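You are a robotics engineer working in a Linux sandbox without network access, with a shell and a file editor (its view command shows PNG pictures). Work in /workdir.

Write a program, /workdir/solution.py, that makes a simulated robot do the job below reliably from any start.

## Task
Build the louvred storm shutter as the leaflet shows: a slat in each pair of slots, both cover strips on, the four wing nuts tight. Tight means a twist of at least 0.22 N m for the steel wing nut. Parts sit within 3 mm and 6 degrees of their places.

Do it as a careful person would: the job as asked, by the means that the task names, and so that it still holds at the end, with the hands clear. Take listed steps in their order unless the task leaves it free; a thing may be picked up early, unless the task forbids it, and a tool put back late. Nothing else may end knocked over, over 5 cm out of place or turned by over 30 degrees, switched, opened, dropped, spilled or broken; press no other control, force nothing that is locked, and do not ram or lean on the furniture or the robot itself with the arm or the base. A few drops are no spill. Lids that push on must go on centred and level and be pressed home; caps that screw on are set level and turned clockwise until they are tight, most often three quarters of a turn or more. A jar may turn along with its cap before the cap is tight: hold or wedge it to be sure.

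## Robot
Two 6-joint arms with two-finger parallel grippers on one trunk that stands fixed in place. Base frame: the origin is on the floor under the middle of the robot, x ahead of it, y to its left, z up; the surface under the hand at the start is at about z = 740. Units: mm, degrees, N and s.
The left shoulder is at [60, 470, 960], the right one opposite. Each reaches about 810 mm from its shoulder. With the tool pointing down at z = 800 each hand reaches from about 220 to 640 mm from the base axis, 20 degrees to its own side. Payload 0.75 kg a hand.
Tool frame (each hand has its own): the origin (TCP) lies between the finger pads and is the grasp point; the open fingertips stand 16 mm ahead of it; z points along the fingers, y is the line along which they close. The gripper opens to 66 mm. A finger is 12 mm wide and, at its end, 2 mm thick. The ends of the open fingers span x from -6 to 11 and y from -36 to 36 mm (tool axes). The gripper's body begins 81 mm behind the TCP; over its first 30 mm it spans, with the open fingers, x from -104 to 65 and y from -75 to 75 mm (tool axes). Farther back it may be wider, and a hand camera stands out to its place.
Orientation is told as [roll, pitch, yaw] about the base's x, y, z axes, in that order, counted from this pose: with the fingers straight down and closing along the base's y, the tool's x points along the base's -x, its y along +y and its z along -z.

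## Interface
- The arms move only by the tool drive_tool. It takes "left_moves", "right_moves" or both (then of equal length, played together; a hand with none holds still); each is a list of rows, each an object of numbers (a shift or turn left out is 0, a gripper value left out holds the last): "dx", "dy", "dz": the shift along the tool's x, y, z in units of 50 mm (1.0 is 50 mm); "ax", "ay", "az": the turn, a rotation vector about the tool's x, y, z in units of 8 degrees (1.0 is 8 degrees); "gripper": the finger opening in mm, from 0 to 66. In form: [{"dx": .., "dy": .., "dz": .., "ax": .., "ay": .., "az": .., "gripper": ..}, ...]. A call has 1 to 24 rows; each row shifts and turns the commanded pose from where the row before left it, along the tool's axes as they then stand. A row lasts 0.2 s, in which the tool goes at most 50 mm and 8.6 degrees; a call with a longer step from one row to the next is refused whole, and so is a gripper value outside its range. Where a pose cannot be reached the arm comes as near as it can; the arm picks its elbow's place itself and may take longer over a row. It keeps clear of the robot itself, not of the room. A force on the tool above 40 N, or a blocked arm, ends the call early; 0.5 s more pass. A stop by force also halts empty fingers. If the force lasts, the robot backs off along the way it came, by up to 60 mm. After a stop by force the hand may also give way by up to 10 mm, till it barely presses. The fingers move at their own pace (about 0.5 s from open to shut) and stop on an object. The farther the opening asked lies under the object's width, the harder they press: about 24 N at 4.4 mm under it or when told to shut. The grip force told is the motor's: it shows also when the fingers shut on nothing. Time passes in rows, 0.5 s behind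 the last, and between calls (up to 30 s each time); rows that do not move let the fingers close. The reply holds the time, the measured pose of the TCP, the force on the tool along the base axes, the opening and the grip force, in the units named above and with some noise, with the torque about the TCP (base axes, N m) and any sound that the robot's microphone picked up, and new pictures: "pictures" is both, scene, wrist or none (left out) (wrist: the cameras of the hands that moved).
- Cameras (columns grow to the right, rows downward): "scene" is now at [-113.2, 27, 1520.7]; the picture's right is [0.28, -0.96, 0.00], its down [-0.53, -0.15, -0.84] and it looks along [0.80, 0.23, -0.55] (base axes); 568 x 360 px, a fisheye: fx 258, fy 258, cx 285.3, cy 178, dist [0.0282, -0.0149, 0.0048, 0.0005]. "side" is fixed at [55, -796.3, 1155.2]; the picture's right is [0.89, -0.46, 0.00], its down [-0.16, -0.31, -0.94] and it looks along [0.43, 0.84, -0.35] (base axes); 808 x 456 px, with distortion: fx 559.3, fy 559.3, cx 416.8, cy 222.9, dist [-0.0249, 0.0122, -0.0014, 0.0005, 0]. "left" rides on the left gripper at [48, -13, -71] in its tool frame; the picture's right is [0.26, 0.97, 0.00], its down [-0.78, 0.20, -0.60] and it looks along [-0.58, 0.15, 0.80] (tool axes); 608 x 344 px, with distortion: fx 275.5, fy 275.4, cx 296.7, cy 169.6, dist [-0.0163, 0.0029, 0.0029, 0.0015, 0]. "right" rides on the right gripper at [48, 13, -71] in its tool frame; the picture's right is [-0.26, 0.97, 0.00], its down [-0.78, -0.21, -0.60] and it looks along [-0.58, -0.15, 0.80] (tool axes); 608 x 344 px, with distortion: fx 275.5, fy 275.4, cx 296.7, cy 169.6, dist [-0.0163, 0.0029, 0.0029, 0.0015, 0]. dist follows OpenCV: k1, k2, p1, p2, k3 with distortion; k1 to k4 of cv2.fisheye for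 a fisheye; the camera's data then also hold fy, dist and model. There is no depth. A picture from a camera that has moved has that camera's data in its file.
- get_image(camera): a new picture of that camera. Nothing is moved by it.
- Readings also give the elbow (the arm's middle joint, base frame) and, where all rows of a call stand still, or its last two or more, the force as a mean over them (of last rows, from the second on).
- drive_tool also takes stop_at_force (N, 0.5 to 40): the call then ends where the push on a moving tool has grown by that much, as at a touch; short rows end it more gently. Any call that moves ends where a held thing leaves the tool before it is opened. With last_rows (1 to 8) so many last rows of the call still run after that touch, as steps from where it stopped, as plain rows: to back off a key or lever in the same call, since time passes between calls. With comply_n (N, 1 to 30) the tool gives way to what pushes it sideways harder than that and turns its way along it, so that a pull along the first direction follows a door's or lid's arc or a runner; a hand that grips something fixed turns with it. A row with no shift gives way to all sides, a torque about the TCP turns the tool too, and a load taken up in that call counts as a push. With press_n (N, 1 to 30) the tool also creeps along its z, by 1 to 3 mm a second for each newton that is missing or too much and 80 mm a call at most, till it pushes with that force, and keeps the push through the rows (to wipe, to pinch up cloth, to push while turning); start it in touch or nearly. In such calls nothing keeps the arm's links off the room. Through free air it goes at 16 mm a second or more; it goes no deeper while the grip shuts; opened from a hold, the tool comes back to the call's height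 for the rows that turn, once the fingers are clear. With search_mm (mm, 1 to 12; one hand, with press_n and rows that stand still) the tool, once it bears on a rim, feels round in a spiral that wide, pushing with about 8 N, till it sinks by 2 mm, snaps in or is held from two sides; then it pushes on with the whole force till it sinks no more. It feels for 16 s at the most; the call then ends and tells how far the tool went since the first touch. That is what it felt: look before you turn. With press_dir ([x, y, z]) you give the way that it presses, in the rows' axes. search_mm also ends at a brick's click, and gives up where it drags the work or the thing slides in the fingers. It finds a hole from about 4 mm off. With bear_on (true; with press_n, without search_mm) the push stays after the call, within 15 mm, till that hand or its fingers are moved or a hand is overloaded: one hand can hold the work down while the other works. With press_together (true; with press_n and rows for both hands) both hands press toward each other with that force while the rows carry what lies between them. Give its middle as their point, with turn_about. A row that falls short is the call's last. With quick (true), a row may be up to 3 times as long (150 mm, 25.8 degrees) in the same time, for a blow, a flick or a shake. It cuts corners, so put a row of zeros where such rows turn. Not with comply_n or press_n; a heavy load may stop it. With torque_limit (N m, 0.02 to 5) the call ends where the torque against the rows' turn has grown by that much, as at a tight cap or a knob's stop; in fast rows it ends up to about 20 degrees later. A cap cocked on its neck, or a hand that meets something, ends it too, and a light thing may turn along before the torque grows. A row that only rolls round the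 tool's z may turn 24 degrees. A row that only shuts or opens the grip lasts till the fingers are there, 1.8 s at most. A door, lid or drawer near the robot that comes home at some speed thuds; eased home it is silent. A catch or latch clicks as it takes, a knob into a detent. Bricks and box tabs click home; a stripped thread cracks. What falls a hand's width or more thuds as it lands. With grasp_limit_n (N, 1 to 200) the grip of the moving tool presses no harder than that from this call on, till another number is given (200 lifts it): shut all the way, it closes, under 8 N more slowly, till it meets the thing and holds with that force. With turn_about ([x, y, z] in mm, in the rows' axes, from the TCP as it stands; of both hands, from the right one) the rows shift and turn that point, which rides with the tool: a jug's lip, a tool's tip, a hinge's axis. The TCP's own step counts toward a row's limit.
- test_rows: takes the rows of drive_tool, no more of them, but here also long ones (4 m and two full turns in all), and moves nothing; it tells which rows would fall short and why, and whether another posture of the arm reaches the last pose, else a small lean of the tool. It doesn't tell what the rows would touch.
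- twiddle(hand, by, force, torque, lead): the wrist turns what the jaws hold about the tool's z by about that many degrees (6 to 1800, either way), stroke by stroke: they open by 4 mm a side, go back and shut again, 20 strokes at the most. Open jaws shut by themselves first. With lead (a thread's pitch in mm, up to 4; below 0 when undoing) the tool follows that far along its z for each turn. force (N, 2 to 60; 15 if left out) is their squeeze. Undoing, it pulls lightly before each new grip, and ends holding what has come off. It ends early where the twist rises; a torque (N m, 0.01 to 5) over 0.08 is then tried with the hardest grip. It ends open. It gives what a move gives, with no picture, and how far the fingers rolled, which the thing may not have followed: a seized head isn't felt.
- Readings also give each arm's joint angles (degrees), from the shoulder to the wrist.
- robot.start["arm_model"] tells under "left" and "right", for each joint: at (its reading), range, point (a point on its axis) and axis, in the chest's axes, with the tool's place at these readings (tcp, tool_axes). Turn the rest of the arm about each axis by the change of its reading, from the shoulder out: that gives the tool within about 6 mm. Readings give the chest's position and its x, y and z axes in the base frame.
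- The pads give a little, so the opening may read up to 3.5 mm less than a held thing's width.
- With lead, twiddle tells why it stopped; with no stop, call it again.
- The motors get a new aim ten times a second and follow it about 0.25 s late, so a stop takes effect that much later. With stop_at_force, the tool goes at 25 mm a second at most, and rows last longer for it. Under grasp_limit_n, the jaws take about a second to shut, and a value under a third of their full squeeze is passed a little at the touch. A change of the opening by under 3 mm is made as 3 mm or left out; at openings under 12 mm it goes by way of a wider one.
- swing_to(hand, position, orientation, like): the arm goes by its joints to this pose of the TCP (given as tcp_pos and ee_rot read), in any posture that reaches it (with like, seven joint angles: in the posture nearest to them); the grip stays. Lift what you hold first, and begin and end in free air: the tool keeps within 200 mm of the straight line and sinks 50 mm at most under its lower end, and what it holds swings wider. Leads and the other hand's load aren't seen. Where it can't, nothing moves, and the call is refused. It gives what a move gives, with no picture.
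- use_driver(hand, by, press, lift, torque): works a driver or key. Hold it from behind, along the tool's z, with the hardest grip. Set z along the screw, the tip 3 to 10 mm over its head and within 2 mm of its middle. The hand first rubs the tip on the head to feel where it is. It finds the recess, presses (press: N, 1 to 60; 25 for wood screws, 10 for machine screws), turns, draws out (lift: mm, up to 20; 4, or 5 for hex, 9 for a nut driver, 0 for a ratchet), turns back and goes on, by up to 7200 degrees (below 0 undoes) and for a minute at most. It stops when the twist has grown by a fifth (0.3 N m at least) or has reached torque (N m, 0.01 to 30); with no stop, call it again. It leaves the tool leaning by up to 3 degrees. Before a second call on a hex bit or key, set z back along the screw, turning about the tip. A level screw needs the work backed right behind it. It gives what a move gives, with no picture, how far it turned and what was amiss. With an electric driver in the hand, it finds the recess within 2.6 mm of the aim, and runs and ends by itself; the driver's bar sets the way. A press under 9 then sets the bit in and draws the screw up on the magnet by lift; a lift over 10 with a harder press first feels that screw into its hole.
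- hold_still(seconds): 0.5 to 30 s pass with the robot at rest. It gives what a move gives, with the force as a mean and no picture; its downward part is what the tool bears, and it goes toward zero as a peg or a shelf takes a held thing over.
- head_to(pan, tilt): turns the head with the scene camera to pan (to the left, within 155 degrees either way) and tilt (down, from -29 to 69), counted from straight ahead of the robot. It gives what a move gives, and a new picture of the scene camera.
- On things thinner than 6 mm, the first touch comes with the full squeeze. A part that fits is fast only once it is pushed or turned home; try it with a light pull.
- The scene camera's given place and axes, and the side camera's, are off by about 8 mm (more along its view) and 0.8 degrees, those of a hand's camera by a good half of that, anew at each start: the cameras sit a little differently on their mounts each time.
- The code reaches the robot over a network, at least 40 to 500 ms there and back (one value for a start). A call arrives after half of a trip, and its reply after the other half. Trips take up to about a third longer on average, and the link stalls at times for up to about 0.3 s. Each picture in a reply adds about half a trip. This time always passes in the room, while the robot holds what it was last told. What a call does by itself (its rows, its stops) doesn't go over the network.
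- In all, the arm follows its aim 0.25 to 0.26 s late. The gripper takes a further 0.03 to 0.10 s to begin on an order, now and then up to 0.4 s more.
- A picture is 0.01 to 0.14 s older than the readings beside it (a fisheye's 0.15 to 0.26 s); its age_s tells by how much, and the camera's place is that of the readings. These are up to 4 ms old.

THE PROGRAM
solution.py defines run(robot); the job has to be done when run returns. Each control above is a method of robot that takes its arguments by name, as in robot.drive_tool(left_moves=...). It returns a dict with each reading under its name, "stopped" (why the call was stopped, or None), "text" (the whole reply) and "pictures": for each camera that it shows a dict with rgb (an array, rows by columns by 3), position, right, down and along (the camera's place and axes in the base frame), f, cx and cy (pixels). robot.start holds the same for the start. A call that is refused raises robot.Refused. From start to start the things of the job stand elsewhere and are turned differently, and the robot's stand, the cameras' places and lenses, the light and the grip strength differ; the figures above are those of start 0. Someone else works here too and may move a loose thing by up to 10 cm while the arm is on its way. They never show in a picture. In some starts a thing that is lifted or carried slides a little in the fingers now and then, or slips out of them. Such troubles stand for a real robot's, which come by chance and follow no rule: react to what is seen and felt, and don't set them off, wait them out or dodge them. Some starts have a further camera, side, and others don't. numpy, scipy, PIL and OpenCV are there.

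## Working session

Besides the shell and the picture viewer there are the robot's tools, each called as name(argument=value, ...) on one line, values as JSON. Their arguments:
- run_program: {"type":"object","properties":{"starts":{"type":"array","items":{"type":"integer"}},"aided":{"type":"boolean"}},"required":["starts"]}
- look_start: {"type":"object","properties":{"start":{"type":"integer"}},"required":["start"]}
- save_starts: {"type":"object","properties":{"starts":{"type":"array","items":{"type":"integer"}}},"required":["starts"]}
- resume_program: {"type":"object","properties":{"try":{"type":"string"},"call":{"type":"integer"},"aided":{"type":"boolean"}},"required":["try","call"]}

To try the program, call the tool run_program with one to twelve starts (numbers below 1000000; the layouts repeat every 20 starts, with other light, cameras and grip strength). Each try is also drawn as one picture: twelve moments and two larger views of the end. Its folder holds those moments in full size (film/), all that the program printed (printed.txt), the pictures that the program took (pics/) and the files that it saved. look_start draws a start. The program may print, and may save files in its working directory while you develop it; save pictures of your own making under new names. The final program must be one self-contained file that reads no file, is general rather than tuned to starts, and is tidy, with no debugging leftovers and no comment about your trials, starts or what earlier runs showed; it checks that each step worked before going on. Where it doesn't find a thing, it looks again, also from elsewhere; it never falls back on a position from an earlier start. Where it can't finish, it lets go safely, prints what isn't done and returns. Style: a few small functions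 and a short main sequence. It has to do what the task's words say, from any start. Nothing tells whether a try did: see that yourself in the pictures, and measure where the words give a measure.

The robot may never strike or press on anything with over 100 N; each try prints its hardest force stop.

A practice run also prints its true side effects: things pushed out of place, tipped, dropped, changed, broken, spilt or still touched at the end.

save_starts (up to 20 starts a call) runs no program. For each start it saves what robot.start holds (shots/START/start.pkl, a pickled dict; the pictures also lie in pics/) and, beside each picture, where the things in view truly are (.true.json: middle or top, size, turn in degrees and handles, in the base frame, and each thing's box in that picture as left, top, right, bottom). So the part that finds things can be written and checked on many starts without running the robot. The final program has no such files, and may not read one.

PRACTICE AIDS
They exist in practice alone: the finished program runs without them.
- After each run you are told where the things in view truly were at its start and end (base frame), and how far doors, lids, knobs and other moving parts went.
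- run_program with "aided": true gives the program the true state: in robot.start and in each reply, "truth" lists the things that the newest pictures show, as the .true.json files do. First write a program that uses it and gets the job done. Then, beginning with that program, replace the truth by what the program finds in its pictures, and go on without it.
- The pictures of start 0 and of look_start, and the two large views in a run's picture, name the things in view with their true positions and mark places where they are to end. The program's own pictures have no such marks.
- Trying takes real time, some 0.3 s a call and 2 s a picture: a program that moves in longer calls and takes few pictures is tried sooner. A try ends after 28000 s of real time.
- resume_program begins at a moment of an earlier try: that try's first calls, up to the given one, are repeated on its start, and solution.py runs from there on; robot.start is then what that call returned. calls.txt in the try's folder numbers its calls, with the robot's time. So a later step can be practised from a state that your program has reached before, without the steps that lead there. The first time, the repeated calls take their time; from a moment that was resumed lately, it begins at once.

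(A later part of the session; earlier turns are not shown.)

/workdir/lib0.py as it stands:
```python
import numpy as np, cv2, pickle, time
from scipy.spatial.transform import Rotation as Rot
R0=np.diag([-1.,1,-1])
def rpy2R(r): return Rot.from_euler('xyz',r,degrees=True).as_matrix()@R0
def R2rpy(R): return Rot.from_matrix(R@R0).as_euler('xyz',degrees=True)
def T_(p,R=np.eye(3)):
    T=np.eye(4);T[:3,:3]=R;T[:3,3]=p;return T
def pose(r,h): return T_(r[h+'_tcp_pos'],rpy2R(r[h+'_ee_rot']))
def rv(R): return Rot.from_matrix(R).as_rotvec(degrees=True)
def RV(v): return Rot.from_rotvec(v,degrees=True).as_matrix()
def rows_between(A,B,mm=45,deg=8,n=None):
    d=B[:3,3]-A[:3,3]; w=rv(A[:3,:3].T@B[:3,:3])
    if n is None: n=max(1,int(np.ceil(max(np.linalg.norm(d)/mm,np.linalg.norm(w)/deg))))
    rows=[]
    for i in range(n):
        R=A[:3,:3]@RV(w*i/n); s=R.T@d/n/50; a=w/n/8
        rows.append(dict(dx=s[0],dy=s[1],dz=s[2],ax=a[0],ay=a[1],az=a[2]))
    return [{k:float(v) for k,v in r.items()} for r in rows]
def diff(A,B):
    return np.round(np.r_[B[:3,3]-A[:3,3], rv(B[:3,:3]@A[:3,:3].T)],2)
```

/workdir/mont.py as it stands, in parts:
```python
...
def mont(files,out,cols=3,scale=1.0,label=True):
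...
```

View /workdir/v/a.png

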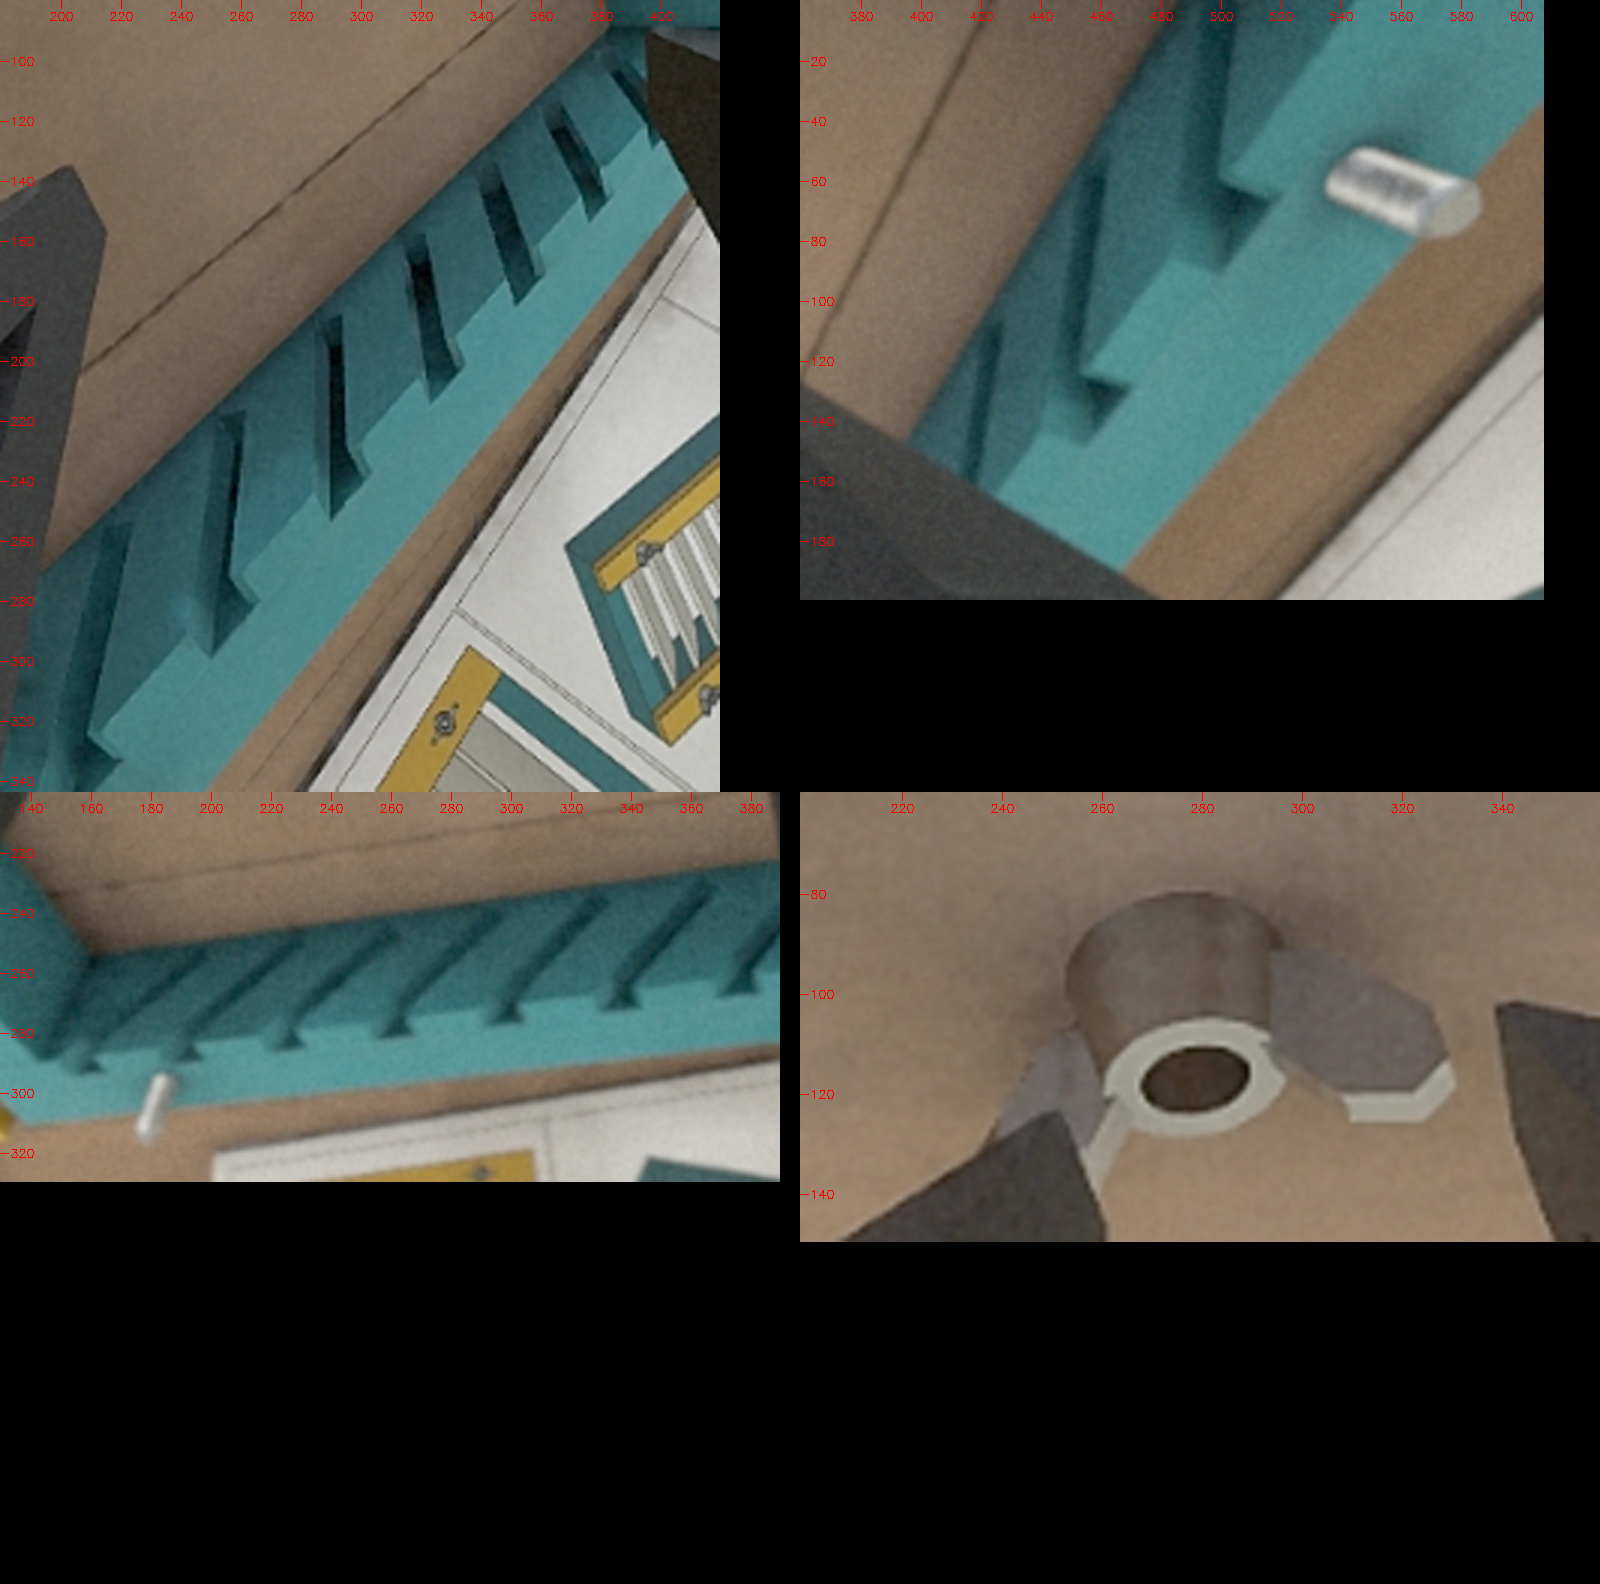

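```bash
cd /workdir; cat >> lib0.py <<'E'
SIDE={'left':-1,'right':1}
L1=np.hypot(300,60);A1=np.degrees(np.arctan2(60,300));L2=300.;L3=199.7
def Rz(a): return RV([0,0,a])
def Ry(a): return RV([0,a,0])
def Rx(a): return RV([a,0,0])
def shoulder(h): return np.array([60,-470.*SIDE[h],960])
def fk(h,q):
    "q: 6 angles in right-hand convention"
    B=Rz(q[0]); p=shoulder(h)+B@Ry(q[1]+A1)@[0,0,L1]
    F=B@Ry(q[1]+q[2]); p=p+F@[0,0,L2]
    R=F@Rz(q[3])@Ry(q[4])@Rz(q[5])
    return T_(p+R[:,2]*L3,R)
def qread(r,h):
    q=np.array(r[h+'_joint angles'])[[0,1,3,4,5,6]]; s=SIDE[h]
    return q*[s,1,1,s,1,s]
def ik(h,T):
    w=T[:3,3]-L3*T[:3,2]-shoulder(h); d=np.linalg.norm(w)
    if d>L1+L2: return None
    q0=np.degrees(np.arctan2(w[1],w[0])); el=np.degrees(np.arccos(w[2]/d))
    a=np.degrees(np.arccos((L1**2+d*d-L2**2)/(2*L1*d))); b=np.degrees(np.arccos((L2**2+d*d-L1**2)/(2*L2*d)))
    q1=el-a-A1; q2=el+b-q1
    M=(Rz(q0)@Ry(q1+q2)).T@T[:3,:3]
    e=Rot.from_matrix(M).as_euler('ZYZ',degrees=True)
    return np.array([q0,q1,q2,*e])
E
python3 -c "
from lib0 import *
log=pickle.load(open('runs/003_start4/log.pkl','rb'))
np.set_printoptions(suppress=True,linewidth=150,precision=2)
for h,B,r,q in log:
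    print(h,diff(fk(h,qread(r,h)),pose(r,h)),qread(r,h),ik(h,pose(r,h))-ik(h,B))
"
cat > solution.py <<'E'
import sys, os
sys.path.insert(0,'/workdir')
from lib0 import *
np.set_printoptions(suppress=True,linewidth=150,precision=2)
def run(robot):
    log=[]
    r=robot.start
    cmd={h:pose(r,h) for h in('left','right')}
    def goT(h,B,tag,**kw):
        rows=rows_between(cmd[h],B,**kw)
        r=robot.drive_tool(**{h+'_moves':rows}); cmd[h]=B
        log.append((tag,h,B,r)); return r
    for h,y in(('right',-250),('left',250)):
        A=T_([400,y,900],rpy2R([0,0,0])); goT(h,A,'A')
        q0=ik(h,A)
        for j in range(6):
            for d in list(np.arange(0.25,1.6,.25))+list(np.arange(1.25,-1.6,-.25))+[-1,-.5,0]:
                q=q0.copy(); q[j]+=d
                goT(h,fk(h,q),('j',j,d))
        for k in range(3):
            for p,rpy in(([475,y*1.4,820],[0,0,23]),([460,y*1.4,820],[0,-30,23]),([400,y,900],[0,0,0])):
                goT(h,T_(p,rpy2R(rpy)),('loop',k))
    pickle.dump(log,open('log.pkl','wb'))
E
```

```text
right [-0.52 -0.56 -0.03 -0.02 -0.05 -0.01] [ 35.5  -7.4 120.5   0.5  67.   35.1] [ 0.19  0.51 -0.09  0.45 -0.35 -0.19]
left [-0.56  0.14 -0.17 -0.05 -0.05 -0.04] [-50.1  14.   92.8   0.2  73.5 -50.2] [-0.3  -0.25  0.37  0.2   0.11 -0.36]
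left [-0.01  0.56  0.28  0.07 -0.08  0.07] [-54.   23.6  87.7   0.2  69.1 -54. ] [-0.13 -0.87  0.92  0.31  0.36 -0.24]
left [-0.05  0.31  0.06 -0.05  0.    0.03] [-58.2  27.3  89.6   0.5  62.8 -29.2] [ 0.22 -0.31 -0.27  0.47  0.23 -0.8 ]
left [ 0.24  0.29  0.63 -0.1  -0.01  0.13] [-46.8  32.6  83.3   0.3  64.4 -46.5] [-0.04  0.09 -0.23  0.23  0.35  0.16]
left [-0.27  0.6   0.17 -0.02  0.1   0.08] [-46.8  32.7  83.3   0.4  64.1  42.7] [-0.06  0.21 -0.17  0.31  0.11 -0.59]
left [ 0.01 -0.27  0.54 -0.02 -0.16  0.01] [-54.7  55.8  51.4  26.  110.  -53.4] [-0.33  0.39 -0.7   0.16  0.33  0.37]
left [ 0.27  0.17  0.57 -0.02 -0.05  0.06] [-55.4  63.1  42.7  25.6 111.7 -54. ] [ 0.19 -0.05  0.11  0.11 -0.01  0.08]
left [-0.52  0.27 -0.21  0.01 -0.05 -0.01] [-10.6   3.4 118.7  -0.6  58.4 -20.3] [-0.51  1.21 -0.79 -0.58  0.04 -0.21]
left [-0.05 -0.08 -0.21  0.02 -0.1   0.1 ] [-10.6  10.9 124.4  -0.7  44.3 -20.3] [-0.57  0.03 -0.07 -0.65 -0.45 -0.4 ]
right [-0.24  0.18  0.21  0.02 -0.13  0.  ] [ 14.2  28.1 102.5   1.4  49.9  -9.6] [ 0.43 -1.05  1.54  1.39 -0.12 -0.37]
right [-0.57  0.07 -0.01  0.03 -0.02  0.03] [ 12.5  22.9 126.6  57.1   7.2 -65.9] [  0.96   0.68  -2.04 -36.48   1.46  37.63]
right [-0.56 -0.03 -0.06 -0.05 -0.02  0.02] [39.  26.6 97.5  1.3 58.  38.1] [-0.07  0.66 -1.95  1.24  3.41 -0.96]
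right [-0.44 -0.17 -0.15 -0.04 -0.   -0.02] [56.7 35.5 74.7  1.4 71.6 55.9] [-0.52  0.53 -2.17  1.38  3.47 -1.3 ]
right [-0.2  -0.45  0.19 -0.01 -0.03 -0.09] [44.9 38.6 88.4 61.4 36.2 -0.8] [ 0.01  0.43 -2.19 -3.11  2.39  4.79]
right [-0.54 -0.05  0.1   0.07 -0.02  0.03] [58.8 32.  75.9  1.7 75.3 -1.1] [-1.41  2.73 -2.84  1.72  3.23 -1.35]
```

run_program(starts=[4])

```text
start 4: the program ran to its end; ended at 230 s after 272 calls; force stops 0; side effects: none; picture: runs/004_start4/film.png
truly, at the start (base frame, mm): white louvre slat middle [364.0, 506.0, 772.0], turned -80.0 degrees; white louvre slat middle [368.0, 479.0, 772.0], turned -80.0 degrees; white louvre slat middle [373.0, 452.0, 772.0], turned -80.0 degrees; white louvre slat middle [378.0, 426.0, 772.0], turned -80.0 degrees; white louvre slat middle [383.0, 399.0, 772.0], turned -80.0 degrees; white louvre slat middle [388.0, 373.0, 772.0], turned -80.0 degrees; white louvre slat middle [393.0, 346.0, 772.0], turned -80.0 degrees; white louvre slat middle [397.0, 320.0, 772.0], turned -80.0 degrees; yellow cover strip middle [393.0, -199.0, 746.0], turned -5.0 degrees; yellow cover strip middle [474.0, -282.0, 746.0], turned 3.0 degrees; steel wing nut middle [509.0, -443.0, 750.0], turned -49.0 degrees; steel wing nut middle [475.0, -368.0, 750.0], turned 113.0 degrees; steel wing nut middle [227.0, -375.0, 750.0], turned -100.0 degrees; steel wing nut middle [223.0, -282.0, 750.0], turned -170.0 degrees; teal shutter frame middle [390.0, 50.0, 772.0], turned -90.0 degrees; wooden slat holder middle [381.0, 413.0, 751.0], turned -80.0 degrees
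truly, at the end (base frame, mm): white louvre slat middle [364.0, 506.0, 772.0], turned -80.0 degrees; white louvre slat middle [368.0, 479.0, 772.0], turned -80.0 degrees; white louvre slat middle [373.0, 452.0, 772.0], turned -80.0 degrees; white louvre slat middle [378.0, 426.0, 772.0], turned -80.0 degrees; white louvre slat middle [383.0, 399.0, 772.0], turned -80.0 degrees; white louvre slat middle [387.0, 374.0, 772.0], turned -80.0 degrees; white louvre slat middle [393.0, 346.0, 772.0], turned -80.0 degrees; white louvre slat middle [397.0, 320.0, 772.0], turned -80.0 degrees; yellow cover strip middle [393.0, -199.0, 746.0], turned -5.0 degrees; yellow cover strip middle [474.0, -282.0, 746.0], turned 3.0 degrees; steel wing nut middle [509.0, -443.0, 750.0], turned -49.0 degrees; steel wing nut middle [475.0, -368.0, 750.0], turned 113.0 degrees; steel wing nut middle [227.0, -375.0, 750.0], turned -100.0 degrees; steel wing nut middle [223.0, -282.0, 750.0], turned -170.0 degrees; wooden slat holder middle [381.0, 413.0, 751.0], turned -80.0 degrees; teal shutter frame middle [390.0, 50.0, 772.0], turned -90.0 degrees
```

```bash
cd /workdir; python3 -c "
from lib0 import *
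log=pickle.load(open('runs/004_start4/log.pkl','rb'))
np.set_printoptions(suppress=True,linewidth=200,precision=2)
for h in ('right','left'):
  L=[l for l in log if l[1]==h]
  q0=ik(h,L[0][2]); print(h,q0)
  for j in range(6):
    M=[l for l in L if l[0][:2]==('j',j)]
    if j==0: print('cmd',np.array([l[0][2] for l in M]))
    print(j,'  ',np.array([ik(h,pose(l[3],h))[j]-q0[j] for l in M]))
  for l in L:
    if l[0][0]=='loop': print(diff(l[2],pose(l[3],h)), ik(h,pose(l[3],h))-ik(h,l[2]))
"
```

```text
right [ 32.91  15.21 101.34  -0.    63.46  32.91]
cmd [ 0.25  0.5   0.75  1.    1.25  1.5   1.25  1.    0.75  0.5   0.25  0.   -0.25 -0.5  -0.75 -1.   -1.25 -1.5  -1.   -0.5   0.  ]
0    [ 0.22  0.21  0.26  0.68  0.79  1.09  1.07  1.1   1.09  0.84  0.48  0.11 -0.16 -0.39 -0.63 -1.02 -1.24 -1.36 -1.41 -0.91 -0.31]
1    [-0.11  0.16  0.26  0.77  0.87  0.87  0.92  0.93  0.91  0.93  0.95  0.92  0.79  0.31  0.23 -0.15 -0.68 -0.78 -0.8  -0.85 -0.41]
2    [ 0.4   0.65  1.1   1.03  1.42  1.78  1.81  1.65  1.63  1.12  0.88  0.8   0.31 -0.04 -0.42 -0.53 -0.85 -1.2  -0.97 -0.63 -0.02]
3    [ 0.96  1.4   1.49  1.83  1.93  1.87  1.87  1.87  1.62  1.58  1.58  1.24  0.76  0.7   0.45  0.04 -0.24 -0.58 -0.58  0.09  0.69]
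4    [-0.22  0.16  0.14  0.91  0.9   0.88  0.85  0.95  0.89  0.76  0.17 -0.17 -0.22 -0.45 -0.58 -1.02 -1.47 -1.61 -1.6  -0.98 -0.73]
5    [-0.22 -0.27 -0.23 -0.23  0.47  0.47  0.48  0.47  0.27  0.27 -0.08 -0.29 -0.29 -0.82 -0.91 -1.26 -1.62 -1.7  -1.7  -1.67 -1.01]
[-5.5   3.6   0.9   0.81  0.66 -0.4 ] [ 0.22 -0.52  0.73  1.2   0.2  -0.09]
[-2.5   7.1  -5.8   0.73  1.18  0.84] [ 0.54  1.06 -0.47  4.57  0.83 -4.26]
[-4.   0.1  1.8  0.8  0.   0.4] [-0.01 -0.95  1.05  0.76 -0.52 -0.76]
[-5.9   4.7   0.1   0.99  0.74 -0.2 ] [ 0.28 -0.43  0.76  1.44  0.11 -0.38]
[-2.6   7.7  -6.    0.77  1.09  0.74] [ 0.67  1.09 -0.4   4.82  0.6  -4.31]
[-3.9  0.2 -2.3  0.5  0.1  0.4] [ 0.09 -0.44  1.16  0.54 -0.9  -0.56]
[-3.4   5.1   0.3   0.94  0.61 -0.5 ] [ 0.28 -0.14  0.19  1.33  0.28 -0.01]
[-1.7   7.2  -4.5   0.8   1.    1.14] [ 0.42  0.94 -0.55  5.6   1.   -5.63]
[-3.3 -1.7  0.3  0.9 -0.1  0.3] [-0.3  -0.97  1.4   0.8  -0.99 -0.97]
left [-32.91  15.21 101.34   0.    63.46 -32.91]
cmd [ 0.25  0.5   0.75  1.    1.25  1.5   1.25  1.    0.75  0.5   0.25  0.   -0.25 -0.5  -0.75 -1.   -1.25 -1.5  -1.   -0.5   0.  ]
0    [ 0.01  0.23  0.53  0.6   1.03  1.33  1.32  1.33  1.36  1.    0.89  0.55  0.35 -0.17 -0.37 -0.59 -0.9  -1.23 -1.21 -0.38 -0.06]
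1    [-0.06 -0.01  0.33  0.69  1.15  1.15  1.17  1.18  1.13  1.15  1.12  0.81  0.79  0.46  0.12 -0.09 -0.15 -0.68 -0.67 -0.64 -0.42]
2    [ 0.44  0.62  0.59  0.7   0.98  1.07  1.03  1.    1.03  0.62  0.27  0.08  0.08 -0.27 -0.31 -0.73 -1.27 -1.37 -1.32 -0.67 -0.35]
3    [-0.31  0.03  0.27  0.62  0.96  1.24  1.24  0.87  0.87  0.22  0.22  0.22 -0.58 -0.62 -0.56 -0.87 -1.36 -1.61 -1.24 -0.65 -0.46]
4    [ 0.07  0.69  0.69  1.16  1.18  1.36  1.37  1.37  1.41  1.29  0.76  0.66 -0.06 -0.51 -0.43 -0.84 -1.22 -1.56 -1.3  -0.78 -0.22]
5    [-0.06  0.04  0.03  1.03  1.05  1.2   1.2   1.14  0.94  0.94  0.7   0.44  0.45 -0.17 -0.25 -0.59 -0.93 -1.16 -1.17 -0.57 -0.54]
[-6.9  -2.6   0.9  -0.51  0.44 -0.4 ] [-0.31 -0.84  1.29 -0.76 -0.17  0.55]
[-1.3  -1.1  -3.9  -0.4   0.92  0.7 ] [ 0.    0.61 -0.46 -1.85  0.19  0.95]
[-2.7  2.2 -0.7 -0.   0.3  0.3] [ 0.14 -0.37  0.71 -0.18 -0.09 -0.08]
[-5.5  -1.2   3.6  -0.51  0.44 -0.6 ] [-0.07 -1.    0.93 -0.76  0.35  0.97]
[-0.6  -1.3  -2.6  -0.39  1.14  0.55] [ 0.1   0.5  -0.75 -2.78  0.4   2.16]
[-1.3  2.7  0.6 -0.1 -0.   0.6] [ 0.26 -0.51  0.64 -0.09 -0.18 -0.29]
[-6.5  -2.7   0.7  -0.29  0.42 -0.2 ] [-0.41 -0.73  1.14 -0.49 -0.09  0.09]
[-0.5  -1.   -4.1  -0.24  0.77  0.75] [-0.04  0.77 -0.58 -1.42  0.3   0.52]
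[-2.9  3.  -2.6  0.   0.   0.5] [ 0.13 -0.46  1.25 -0.   -0.79 -0.37]
```

```bash
cd /workdir; cat >> lib0.py <<'E'
def rows_from(Ts):
    rows=[]
    for A,B in zip(Ts,Ts[1:]):
        s=A[:3,:3].T@(B[:3,3]-A[:3,3])/50; a=rv(A[:3,:3].T@B[:3,:3])/8
        rows.append(dict(zip(('dx','dy','dz','ax','ay','az'),map(float,np.r_[s,a]))))
    return rows
def jpath(h,A,B,mm=45,deg=8):
    qa,qb=ik(h,A),ik(h,B)
    for n in range(1,100):
        Ts=[A]+[fk(h,qa+(qb-qa)*(i+1)/n) for i in range(n)]
        if all(np.linalg.norm(b[:3,3]-a[:3,3])<mm and np.linalg.norm(rv(a[:3,:3].T@b[:3,:3]))<deg for a,b in zip(Ts,Ts[1:])): return Ts
def cam_nom(h):
    s=SIDE[h]
    right=np.array([-0.256*s,0.967,0]);along=np.array([-0.578,-0.153*s,0.802])
    right/=np.linalg.norm(right); along-=right*(along@right); along/=np.linalg.norm(along)
    return T_([48,13*s,-71],np.c_[right,np.cross(along,right),along])
def camT(p):
    R=np.c_[p['right'],p['down'],p['along']]; return T_(p['position'],Rot.from_matrix(R).as_matrix())
E
cat > solution.py <<'E'
import sys, os
sys.path.insert(0,'/workdir')
from lib0 import *
np.set_printoptions(suppress=True,linewidth=150,precision=2)
def run(robot):
    log=[]
    r=robot.start
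    F=[t for t in r['truth'] if 'frame' in t['name']][0]['centre']
    rng=np.random.default_rng(1)
    cmd={h:pose(r,h) for h in('left','right')}
    def goT(h,B):
        rows=rows_from(jpath(h,cmd[h],B))
        for i in range(0,len(rows),24):
            r=robot.drive_tool(**{h+'_moves':rows[i:i+24]})
            if r['stopped']: print(r['stopped'])
        cmd[h]=B
        return r
    park=lambda h:T_([300,-400*SIDE[h],1000],rpy2R([0,0,0]))
    for h in('right','left'): goT(h,park(h))
    for h in('right','left'):
        n=0
        while n<45:
            p=np.array([F[0]+rng.uniform(-260,40),F[1]+rng.uniform(-300,300),rng.uniform(860,1020)])
            B=T_(p,rpy2R([rng.uniform(-50,50),rng.uniform(-35,40),rng.uniform(-130,130)]))
            q=ik(h,B)
            if q is None or q[2]<25 or not 25<q[4]<120 or abs(q[3])>100 or abs(q[5])>160 or q[1]>66 or p[0]<220: continue
            C=B@cam_nom(h)
            if C[2,3]<900: continue
            d=C[:3,:3].T@(np.array(F)-C[:3,3])
            if d[2]<0 or abs(d[0]/d[2])>.35 or not -.55<d[1]/d[2]<0.1: continue
            if min(T[2,3] for T in jpath(h,cmd[h],B))<850: continue
            for rep in range(3 if n<4 else 1):
                if rep: goT(h,fk(h,q+(3 if rep==1 else -3)*np.array([1,.5,.5,1,1,1])))
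                goT(h,B); r=robot.hold_still(seconds=.5); pic=robot.get_image(camera=h)['pictures'][h]
                r.pop('truth',None)
                log.append((h,B,r,pic))
            print(h,diff(B,pose(r,h)))
            n+=1
        goT(h,park(h))
    pickle.dump((F,log),open('log.pkl','wb'))
E
```

```text
(no output)
```

run_program(starts=[4,0], aided=true)

```text
start 4: the program ran to its end; ended at 455 s after 345 calls; force stops 0; side effects: none; picture: runs/005_start4/film.png
truly, at the start (base frame, mm): white louvre slat middle [364.0, 506.0, 772.0], turned -80.0 degrees; white louvre slat middle [368.0, 479.0, 772.0], turned -80.0 degrees; white louvre slat middle [373.0, 452.0, 772.0], turned -80.0 degrees; white louvre slat middle [378.0, 426.0, 772.0], turned -80.0 degrees; white louvre slat middle [383.0, 399.0, 772.0], turned -80.0 degrees; white louvre slat middle [388.0, 373.0, 772.0], turned -80.0 degrees; white louvre slat middle [393.0, 346.0, 772.0], turned -80.0 degrees; white louvre slat middle [397.0, 320.0, 772.0], turned -80.0 degrees; yellow cover strip middle [393.0, -199.0, 746.0], turned -5.0 degrees; yellow cover strip middle [474.0, -282.0, 746.0], turned 3.0 degrees; steel wing nut middle [509.0, -443.0, 750.0], turned -49.0 degrees; steel wing nut middle [475.0, -368.0, 750.0], turned 113.0 degrees; steel wing nut middle [227.0, -375.0, 750.0], turned -100.0 degrees; steel wing nut middle [223.0, -282.0, 750.0], turned -170.0 degrees; teal shutter frame middle [390.0, 50.0, 772.0], turned -90.0 degrees; wooden slat holder middle [381.0, 413.0, 751.0], turned -80.0 degrees
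truly, at the end (base frame, mm): white louvre slat middle [364.0, 506.0, 772.0], turned -80.0 degrees; white louvre slat middle [368.0, 479.0, 772.0], turned -80.0 degrees; white louvre slat middle [373.0, 452.0, 772.0], turned -80.0 degrees; white louvre slat middle [378.0, 426.0, 772.0], turned -80.0 degrees; white louvre slat middle [383.0, 399.0, 772.0], turned -80.0 degrees; white louvre slat middle [388.0, 373.0, 772.0], turned -80.0 degrees; white louvre slat middle [393.0, 346.0, 772.0], turned -80.0 degrees; white louvre slat middle [397.0, 320.0, 772.0], turned -80.0 degrees; yellow cover strip middle [393.0, -199.0, 746.0], turned -5.0 degrees; yellow cover strip middle [474.0, -282.0, 746.0], turned 3.0 degrees; steel wing nut middle [509.0, -443.0, 750.0], turned -49.0 degrees; steel wing nut middle [475.0, -368.0, 750.0], turned 113.0 degrees; steel wing nut middle [227.0, -375.0, 750.0], turned -100.0 degrees; steel wing nut middle [223.0, -282.0, 750.0], turned -170.0 degrees; wooden slat holder middle [381.0, 413.0, 751.0], turned -80.0 degrees; teal shutter frame middle [390.0, 50.0, 772.0], turned -90.0 degrees
 3.29 -0.22 -0.17  0.55]
right [-4.59  0.86  1.05 -0.21  0.15  0.61]
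right [ 3.44  1.55 -3.88 -0.4   0.31 -0.54]
right [ 1.04  1.06 -3.48 -0.33  0.03  0.27]
right [-2.97  0.81  2.13 -0.27 -0.24  0.52]
right [ 0.87  2.36 -4.57 -0.34  0.47 -0.2 ]
right [ 1.82 -0.64 -6.28 -0.8  -0.06 -0.43]
right [-0.39  1.29  2.08  0.19 -0.32  0.44]
right [-2.71  1.66 -8.51 -0.45  1.21  0.29]
right [-1.32  1.21 -2.13  0.5   0.67  0.01]
right [ 1.33 -0.9  -2.99  0.61  0.68  0.28]
right [-2.36 -1.02  1.16  0.32  0.17 -0.31]
right [ 0.    1.42  4.36  0.84 -0.16  0.  ]
left [-1.38 -0.22  2.43 -0.15 -0.28 -0.08]
left [ 3.49 -0.08  0.66 -0.34 -0.44  0.21]
left [ 0.18 -0.47  3.01 -0.11 -0.3   0.05]
left [ 2.19 -1.35  2.08 -0.24 -0.51  0.09]
left [ -0.88   0.5  -12.2    1.51   1.02  -0.33]
left [ 2.21 -0.9  -6.56  0.48 -0.15  0.38]
left [ 1.3  -1.22 -4.55  0.75 -0.33  0.46]
left [-0.43  1.   -0.27  0.47 -0.2   0.12]
left [ 4.55  1.32  0.22  0.24 -0.41 -0.23]
left [ 2.38 -0.99 -0.88  0.34 -0.52  0.53]
left [ 0.26 -2.47 -8.68  1.11 -0.12 -0.57]
left [ 1.71 -3.18  5.79 -0.57 -0.34  0.06]
left [ 3.39  1.98 -2.22  1.08 -0.28 -0.07]
left [ 0.71 -1.46 -7.97  0.78  0.6  -0.01]
left [-1.48 -1.22 -1.91 -0.07  0.38 -0.6 ]
left [ 2.07  1.68  1.89  0.34 -0.   -0.35]
left [ 2.67 -0.74 -4.14  0.73 -0.24  0.5 ]
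left [ 2.98  3.93  0.77  0.48 -0.32 -0.03]
left [ 2.6   1.23 -4.29  0.89 -0.08  0.73]
left [-1.2   0.74 -0.24  0.42 -0.07 -0.26]
left [ 2.29 -2.71 -2.67 -0.25 -0.09 -0.58]
left [ 3.91  0.71 -0.85  0.46  0.09 -0.29]
left [ 2.4   3.94 -0.16  0.32  0.08  0.52]
left [ 3.53  1.13 -1.12  0.54  0.09  0.13]
left [-2.53 -0.87 -4.39  0.38  0.94 -0.02]
left [-2.34  0.02 -0.07 -0.12 -0.01 -0.32]
left [-0.01  0.85  0.13  0.87 -0.19  0.03]
left [-0.57  0.02 -9.94  1.67  0.16 -0.46]
left [-0.8  -2.35 -1.74  0.57  0.21 -0.32]
left [ 1.95 -2.96  5.02 -0.2  -0.63 -0.24]
left [ 1.51  3.02 -9.12  1.53  0.31 -0.22]
left [-0.53 -3.58  4.42 -0.12 -0.74 -0.49]
left [-0.05 -0.86 -1.3  -0.19  0.62 -0.04]
left [-2.51 -1.18  0.43  0.01 -0.26 -0.83]
left [ 3.    0.4   0.72 -0.25 -0.13  0.14]
left [ 1.75  1.22  2.2   0.47 -0.04 -0.44]
left [ 0.99  0.25 -1.02  0.77 -0.3  -0.29]
left [ -1.71  -2.32 -11.17   1.15   0.28   0.31]
left [ 5.24 -0.36 -7.16  0.73 -0.25  0.4 ]
left [-0.25 -2.51  0.45  0.12 -0.21 -0.05]
left [ 0.61  0.35 -1.37  0.57 -0.33 -0.38]
left [ 2.1  -1.77 -2.62  0.24  0.81  0.09]
left [ 0.57 -0.31  0.04  0.36 -0.26 -0.43]
left [ 0.22 -1.61 -7.38  0.91  0.74 -0.48]
left [ 2.53 -1.56 -2.37  0.2   0.35 -0.21]

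start 0: the program ran to its end; ended at 511 s after 343 calls; force stops 0; side effects: none; picture: runs/005_start0/film.png
truly, at the start (base frame, mm): white louvre slat middle [446.0, 522.0, 772.0], turned -60.0 degrees; white louvre slat middle [460.0, 499.0, 772.0], turned -60.0 degrees; white louvre slat middle [473.0, 475.0, 772.0], turned -60.0 degrees; white louvre slat middle [487.0, 452.0, 772.0], turned -60.0 degrees; white louvre slat middle [500.0, 428.0, 772.0], turned -60.0 degrees; white louvre slat middle [513.0, 405.0, 772.0], turned -60.0 degrees; white louvre slat middle [527.0, 381.0, 772.0], turned -60.0 degrees; white louvre slat middle [540.0, 358.0, 772.0], turned -60.0 degrees; yellow cover strip middle [480.0, -153.0, 746.0], turned -4.0 degrees; yellow cover strip middle [485.0, -220.0, 746.0], turned 0.0 degrees; steel wing nut middle [555.0, -291.0, 750.0], turned -10.0 degrees; steel wing nut middle [505.0, -411.0, 750.0], turned 129.0 degrees; steel wing nut middle [320.0, -339.0, 750.0], turned 15.0 degrees; steel wing nut middle [314.0, -274.0, 750.0], turned 142.0 degrees; teal shutter frame middle [490.0, 100.0, 772.0], turned -90.0 degrees; wooden slat holder middle [493.0, 440.0, 751.0], turned -60.0 degrees
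truly, at the end (base frame, mm): white louvre slat middle [446.0, 522.0, 772.0], turned -60.0 degrees; white louvre slat middle [460.0, 499.0, 772.0], turned -60.0 degrees; white louvre slat middle [473.0, 475.0, 772.0], turned -60.0 degrees; white louvre slat middle [487.0, 452.0, 772.0], turned -60.0 degrees; white louvre slat middle [500.0, 428.0, 772.0], turned -60.0 degrees; white louvre slat middle [513.0, 405.0, 772.0], turned -60.0 degrees; white louvre slat middle [527.0, 381.0, 772.0], turned -60.0 degrees; white louvre slat middle [540.0, 358.0, 772.0], turned -60.0 degrees; yellow cover strip middle [480.0, -153.0, 746.0], turned -4.0 degrees; yellow cover strip middle [485.0, -220.0, 746.0], turned 0.0 degrees; steel wing nut middle [555.0, -291.0, 750.0], turned -10.0 degrees; steel wing nut middle [505.0, -411.0, 750.0], turned 129.0 degrees; steel wing nut middle [320.0, -339.0, 750.0], turned 15.0 degrees; steel wing nut middle [314.0, -274.0, 750.0], turned 142.0 degrees; wooden slat holder middle [493.0, 440.0, 751.0], turned -60.0 degrees; teal shutter frame middle [490.0, 100.0, 772.0], turned -90.0 degrees

right [-2.29 -0.14  3.75  0.34 -0.15  0.71]
right [ 2.44 -1.25 -6.08 -0.53  0.56 -0.49]
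right [ 0.54 -1.04 -5.58 -0.6   0.49 -0.02]
right [-2.2   1.07 -2.86 -0.18  0.57  0.33]
right [ 0.91 -2.76  5.09  0.43  0.04 -0.47]
right [-2.2   1.05 -0.31  0.36 -0.08  0.44]
right [-4.53 -1.14  5.13  0.48 -0.21  0.56]
right [-0.18 -2.24 -9.48 -0.64  0.32 -0.21]
right [-0.41 -1.24 -6.51 -0.4   0.78 -0.17]
right [-0.72  0.41 -3.93  0.15  0.86  0.11]
right [ 1.63 -2.21 -0.7   0.08  0.04  0.09]
right [-3.47 -1.9   1.51  0.55  0.29 -0.13]
left [-0.33 -0.48  0.28  0.18 -0.01 -0.01]
left [ 0.82 -0.42  3.13 -0.07 -0.38 -0.13]
left [ 1.59  1.02  2.86  0.03 -0.6   0.25]
left [ 1.43 -0.01  0.02  0.46 -0.28  0.22]
left [ -1.22   0.13 -10.29   1.3    0.63   0.02]
left [-0.81  3.15 -1.52  0.64  0.29 -0.23]
left [ -1.38   0.1  -15.1    1.64   1.06  -0.47]
left [ 1.61  1.8  -8.36  1.13  0.07  0.54]
left [-0.2   0.28 -6.25  0.97 -0.11  0.11]
left [ 1.55  3.22 -0.98  0.51 -0.32  0.38]
left [ 1.45 -1.5  -3.28  0.82 -0.6   0.72]
left [-0.53 -1.11 -4.51  1.18 -0.05 -0.32]
left [ 0.28  2.81 -2.68  0.43 -0.43  0.18]
left [-0.54 -0.57 -9.08  1.31 -0.09 -0.37]
left [ 0.41 -1.98  3.99 -0.26 -0.39 -0.02]
left [-0.09  2.21 -2.15  0.74 -0.35 -0.31]
left [ 0.41  0.94 -1.47  0.75 -0.04  0.2 ]
left [ 2.55  1.2  -3.81  0.55 -0.24  0.82]
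left [-1.78 -1.12 -1.11 -0.01  0.03 -0.53]
left [ 2.26  1.08 -8.22  1.02  0.27 -0.02]
left [ 0.77  3.38 -2.21  0.73  0.09  0.55]
left [  0.05  -1.72 -10.5    1.26  -0.46  -0.46]
left [-1.71 -2.03 -9.29  1.52 -0.05 -0.57]
left [ 1.75  0.5  -7.24  1.23 -0.36  0.16]
left [-0.49 -0.03 -3.26  0.69 -0.18 -0.19]
left [-2.72  0.83 -2.03  0.53 -0.   -0.1 ]
left [  0.45   2.67 -10.14   1.69   0.23   0.14]
left [-1.4  -0.87 -4.99  0.85  0.05  0.33]
left [-2.    0.94 -1.84  0.8   0.31  0.05]
left [ 1.3  -0.4  -6.46  0.88 -0.21 -0.09]
left [-0.26 -0.93 -3.83  1.13 -0.35 -0.45]
left [-2.31 -0.61 -0.57  0.3   0.24 -0.14]
left [ 0.81  1.51 -5.35  0.73  0.01 -0.44]
left [-1.    3.14 -1.26  0.37  0.42  0.34]
left [-0.26  2.83 -4.03  0.83 -0.11 -0.4 ]
left [ 0.23 -1.37 -3.42  0.67  0.07  0.08]
left [ 0.48 -1.54  0.08  0.02 -0.5  -0.23]
left [-3.43 -0.07 -2.49  0.29  0.5   0.02]
left [-1.94 -2.18 -0.37 -0.06  0.24 -0.32]
left [-0.11 -0.05  1.13  0.35 -0.34  0.16]
left [ -2.37   0.62 -14.94   2.01   0.45  -0.78]
left [-1.   -0.55 -8.44  0.79  0.79  0.05]
left [ 2.05 -1.86  2.32  0.29 -0.63 -0.42]
left [ -3.19   1.8  -14.88   2.24   0.24  -0.26]
left [-1.29 -1.08 -6.52  0.9   0.34 -0.03]
```

```bash
cd /workdir; cat > vis0.py <<'E'
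from lib0 import *
from scipy.ndimage import map_coordinates
np.set_printoptions(suppress=True,linewidth=170,precision=2)
def tf(T,P): return P@T[:3,:3].T+T[:3,3]
inv=np.linalg.inv
def twist(v): return T_(v[:3],RV(v[3:]))
class View:
    def __init__(s,p):
        s.p=p; s.T=camT(p); s.rgb=cv2.GaussianBlur(p['rgb'].astype(np.float32),(0,0),.7)
        s.h,s.w=s.rgb.shape[:2]
        b=cv2.GaussianBlur(s.rgb,(0,0),1.2); mx,mn=b.max(2),b.min(2)
        s.dark=cv2.dilate(cv2.morphologyEx(((mx<85)&(mx-mn<0.3*mx+2)).astype(np.uint8),cv2.MORPH_OPEN,np.ones((5,5))),np.ones((5,5)))
    def proj(s,P):
        p=s.p; z=np.maximum(P[...,2],1e-3); x,y=P[...,0]/z,P[...,1]/z; r2=x*x+y*y; k=p['dist']
        if p['model']=='fisheye':
            r=np.sqrt(r2)+1e-9; t=np.arctan(r); g=t*(1+k[0]*t**2+k[1]*t**4+k[2]*t**6+k[3]*t**8)/r; u,v=x*g,y*g
        else:
            r2=np.minimum(r2,4); g=1+k[0]*r2+k[1]*r2**2+k[4]*r2**3
            u=x*g+2*k[2]*x*y+k[3]*(r2+2*x*x); v=y*g+k[2]*(r2+2*y*y)+2*k[3]*x*y
        return np.stack([u*p['f']+p['cx'],v*p['fy']+p['cy']],-1)
    def sample(s,im,uv):
        return cv2.remap(im,uv[...,0].astype(np.float32),uv[...,1].astype(np.float32),cv2.INTER_LINEAR,borderMode=cv2.BORDER_REPLICATE)
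def hidden(eye,P,boxes):
    d=P-eye; out=np.zeros(len(P),bool)
    d=np.where(abs(d)<1e-9,1e-9,d)
    for lo,hi in boxes:
        a,b=(np.array(lo)+.3-eye)/d,(np.array(hi)-.3-eye)/d
        t0,t1=np.minimum(a,b).max(1),np.maximum(a,b).min(1)
        out|=(t0<t1)&(t0<1)&(t1>0)
    return out
G0=dict(X=126,Y=184,H=44,xi=90,yi=154,xs=100,p=36,y0=126,wa=9,wb=9)
def frame_edges(g):
    "list of (a,b,n1,n2): n1 is the brighter face"
    X,Y,H,xi,yi,xs=[g[k] for k in('X','Y','H','xi','yi','xs')]
    E=[];up=(0,0,1);dn=(0,0,-1)
    for s in(1,-1):
        E+=[((s*X,-Y,H),(s*X,Y,H),up,(s,0,0),'XT'),((-X,s*Y,H),(X,s*Y,H),up,(0,s,0),'YT'),
            ((s*X,-Y+45,0),(s*X,Y-45,0),(s,0,0),dn,'XB'),((-X+45,s*Y,0),(X-45,s*Y,0),(0,s,0),dn,'YB'),
            ((-xi,s*yi,H),(xi,s*yi,H),up,(0,-s,0),'yT'),((-xi,s*yi,0),(xi,s*yi,0),(0,-s,0),dn,'yB'),
            ((s*xi,-yi,0),(s*xi,yi,0),(-s,0,0),dn,'xB')]
        if g.get('notch'):
            ys=[g['y0']-i*g['p'] for i in range(8)]
            for i,y in enumerate(ys):
                hi,lo=y+g['wa'],y-g['wb']
                E+=[((s*xi,(ys[i-1]-g['wb']) if i else yi,H),(s*xi,hi,H),up,(-s,0,0),'xT'),
                    ((s*xs,hi,H),(s*xs,lo,H),up,(-s,0,0),'nB'),
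                    ((s*xi,hi,H),(s*xs,hi,H),up,(0,-1,-.3),'nA'),
                    ((s*xi,lo,H),(s*xs,lo,H),up,(0,1,1),'nL')]
        else: E+=[((s*xi,-yi,H),(s*xi,yi,H),up,(-s,0,0),'xT')]
    return E
def frame_boxes(g):
    X,Y,H,xi,yi,xs=[g[k] for k in('X','Y','H','xi','yi','xs')]
    return [((xs,-Y,0),(X,Y,H)),((-X,-Y,0),(-xs,Y,H)),((xi,-Y,0),(X,Y,H-1)),((-X,-Y,0),(-xi,Y,H-1)),((-X,yi,0),(X,Y,H)),((-X,-Y,0),(X,-yi,H))][:6]
def samples(E,counts=None,step=4):
    P=[];D=[];N1=[];N2=[];K=[];cn=[]
    for i,(a,b,n1,n2,k) in enumerate(E):
        a,b=np.array(a,float),np.array(b,float); L=np.linalg.norm(b-a)
        n=counts[i] if counts else max(2,int(L/step)); cn.append(n)
        m=min(3,L*.3)/L; t=np.linspace(m,1-m,n)[:,None]
        P.append(a+(b-a)*t);D.append(np.tile((b-a)/L,(n,1)));N1.append(np.tile(n1,(n,1)));N2.append(np.tile(n2,(n,1)));K+=[k]*n
    P,D,N1,N2=[np.vstack(x).astype(float) for x in(P,D,N1,N2)]
    return dict(P=P,D=D,N1=N1,N2=N2/np.linalg.norm(N2,axis=1)[:,None],K=np.array(K),cn=cn)
def measure(v,M,S,boxes,feat,R):
    "M: object->camera"
    eye=inv(M)[:3,3]; P=S['P']; e=eye-P; e/=np.linalg.norm(e,axis=1)[:,None]
    f1,f2=(e*S['N1']).sum(1),(e*S['N2']).sum(1)
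    Pc=tf(M,P); uv=v.proj(Pc)
    ok=((f1>.1)|(f2>.1))&(Pc[:,2]>20)&(abs(Pc[:,0])<1.3*Pc[:,2])&(abs(Pc[:,1])<Pc[:,2])&(uv[:,0]>3)&(uv[:,0]<v.w-4)&(uv[:,1]>3)&(uv[:,1]<v.h-4)
    ok&=~hidden(eye,P,boxes)
    idx=np.flatnonzero(ok)
    if len(idx)==0: return idx,np.zeros((0,2)),np.zeros((0,2)),np.zeros(0),0
    P=P[idx];uv=uv[idx]
    t=v.proj(tf(M,P+S['D'][idx]))-uv; t/=np.linalg.norm(t,axis=1)[:,None]+1e-9; n=np.c_[-t[:,1],t[:,0]]
    N1,N2=S['N1'][idx],S['N2'][idx]; c=(N1*N2).sum(1)[:,None]
    into=np.where((f1[idx]>.03)[:,None],-(N2-c*N1),-(N1-c*N2))
    n*=np.sign(((v.proj(tf(M,P+into*.3))-uv)*n).sum(1))[:,None]
    s=np.arange(-R-1,R+1.01,.5)
    pts=uv[:,None]+s[None,:,None]*n[:,None]
    prof=sum(v.sample(v.rgb,pts+k*t[:,None]) for k in(-1,0,1))/3
    g=(prof[:,2:]-prof[:,:-2]); s=s[1:-1]
    gf=g@feat; mag=np.linalg.norm(g,axis=2)*(gf>0)
    mag=np.minimum(mag,gf*6).clip(0)
    dk=v.sample(v.dark,pts)[:,1:-1]>0
    pk=np.zeros_like(dk); pk[:,1:-1]=(mag[:,1:-1]>=mag[:,:-2])&(mag[:,1:-1]>mag[:,2:])&(mag[:,1:-1]>3)
    sc=np.sqrt(mag)*(pk&~dk)*np.exp(-.5*(s/R)**2)
    j=sc.argmax(1).clip(1,len(s)-2); r=np.arange(len(j))
    free=~dk[:,len(s)//2]; good=(sc[r,j]>0)&free
    a,b,c=mag[r,j-1],mag[r,j],mag[r,j+1]
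    d=s[j]+.5*np.clip(.5*(a-c)/np.minimum(a-2*b+c,-1e-6),-.5,.5)
    return idx[good],(uv+d[:,None]*n)[good],n[good],np.minimum(b[good]/12,1),free.sum()
def refine(v,M,S,boxes,feat,radii=(14,10,7,5,3,2.5,2.5)):
    for R in radii:
        idx,m,n,w,nf=measure(v,M,S,boxes,feat,R)
        if len(idx)<20: return M,0,9,None
        P=S['P'][idx]
        res=lambda M:((v.proj(tf(M,P))-m)*n).sum(1)
        for it in range(4):
            r=res(M); J=np.stack([(res(twist(e*.01)@M)-r)/.01 for e in np.eye(6)],1)
            W=w/(1+(r/(R*.25))**2)**2
            Hs=J.T@(J*W[:,None])
            M=twist(-np.linalg.solve(Hs+np.diag([.01]*3+[.1]*3)*R,J.T@(W*r)))@M
    r=res(M)
    return M,(abs(r)<1).sum()/nf,np.median(abs(r)),(idx,m,n,w,r,Hs)
def boxmask(v,M,boxes,sc=.25):
    m=np.zeros((int(v.h*sc),int(v.w*sc)),np.uint8)
    for lo,hi in boxes:
        g=np.stack(np.meshgrid(*[np.linspace(a,b,max(2,int((b-a)/15))) for a,b in zip(lo,hi)]),-1).reshape(-1,3)
        Pc=tf(M,g); Pc=Pc[(Pc[:,2]>10)&(abs(Pc[:,:2]).max(1)<2*Pc[:,2])]
        if len(Pc)>2: cv2.fillConvexPoly(m,cv2.convexHull(np.round(((v.proj(Pc)+.5)*sc-.5)*16).astype(np.int32)),1,8,4)
    return m
TEAL=np.array([-1,.6,.4],np.float32)
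def coarse(v,M,boxes):
    b=cv2.resize(v.rgb,None,fx=.25,fy=.25,interpolation=cv2.INTER_AREA)
    teal=(b@TEAL)>0.25*b[...,1]+2
    sc=np.where(teal,1.,-1.)*(cv2.resize(v.dark,teal.shape[::-1],interpolation=cv2.INTER_NEAREST)==0)
    sc=np.pad(sc.astype(np.float32),12); best=(-1e9,)
    for a in(-6,-3,0,3,6):
        Ma=twist([0,0,0,0,0,a])@M
        c=cv2.matchTemplate(sc,boxmask(v,Ma,boxes).astype(np.float32),cv2.TM_CCORR)
        _,mx,_,loc=cv2.minMaxLoc(c)
        if mx>best[0]: best=(mx,Ma,np.array(loc)-12)
    du,dv=np.degrees(best[2]*4/v.p['f'])*.9
    return twist([0,0,0,-dv,du,0])@best[1]
def overlay(v,M,S,boxes,scale=2,det=None):
    im=cv2.resize((255*(v.p['rgb'][...,::-1]/255.)**.75).astype(np.uint8),None,fx=scale,fy=scale,interpolation=cv2.INTER_CUBIC)
    eye=inv(M)[:3,3]; P=S['P']; e=eye-P
    ok=(((e*S['N1']).sum(1)>0)|((e*S['N2']).sum(1)>0))&~hidden(eye,P,boxes)&(tf(M,P)[:,2]>20)
    for u in (v.proj(tf(M,P[ok]))+.5)*scale-.5: 
        if abs(u).max()<5000: cv2.circle(im,tuple(np.round(u*16).astype(int)),14,(0,0,255),-1,16,4)
    return im
E
cat > t1.py <<'E'
from vis0 import *; from mont import mont
F,log=pickle.load(open('runs/005_start4/log.pkl','rb'))
TF=T_([F[0],F[1],740]); g=dict(G0); S=samples(frame_edges(g)); B=frame_boxes(g)
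ims=[]
for h,Bc,r,p in log[::8][:12]:
    v=View(p); M0=inv(v.T)@TF; M=coarse(v,M0,B)
    M,q,md,_=refine(v,M,S,B,TEAL)
    print(h,round(q,2),round(md,2),diff(v.T,TF@inv(M)))
    ims.append(overlay(v,M,S,B,1))
mont(ims,'v/a.png',3)
E
python3 t1.py
```

```text
right 0.75 0.13 [-1.05 -0.63  1.84  2.45  2.16 -1.99]
right 0.79 0.25 [ 2.31  4.83  5.81  2.    1.07 -3.2 ]
right 0.79 0.18 [  1.48 -14.47  -2.28   2.89   2.89  -1.51]
right 0.85 0.19 [ 3.45  6.23  4.34  1.82  1.12 -3.5 ]
right 0.8 0.19 [ 3.41 -0.71  2.78  1.68  2.91 -2.62]
right 0.77 0.22 [-2.53 -1.82 -2.47  2.21  1.58 -2.31]
right 0.84 0.15 [  4.56 -18.98   7.26   3.68   2.23  -2.27]
left 0.68 0.44 [16.42  0.55  5.97 -1.04  3.13  1.  ]
left 0.8 0.22 [ 7.39  6.02  3.19 -0.13  2.3   2.13]
left 0.9 0.26 [11.27 29.08  3.4  -1.75  2.11  1.09]
left 0.78 0.3 [ 2.87  3.34  5.55 -1.44  2.23  1.58]
left 0.76 0.31 [ 8.26  8.2  -0.36 -0.02  1.67  1.28]
```

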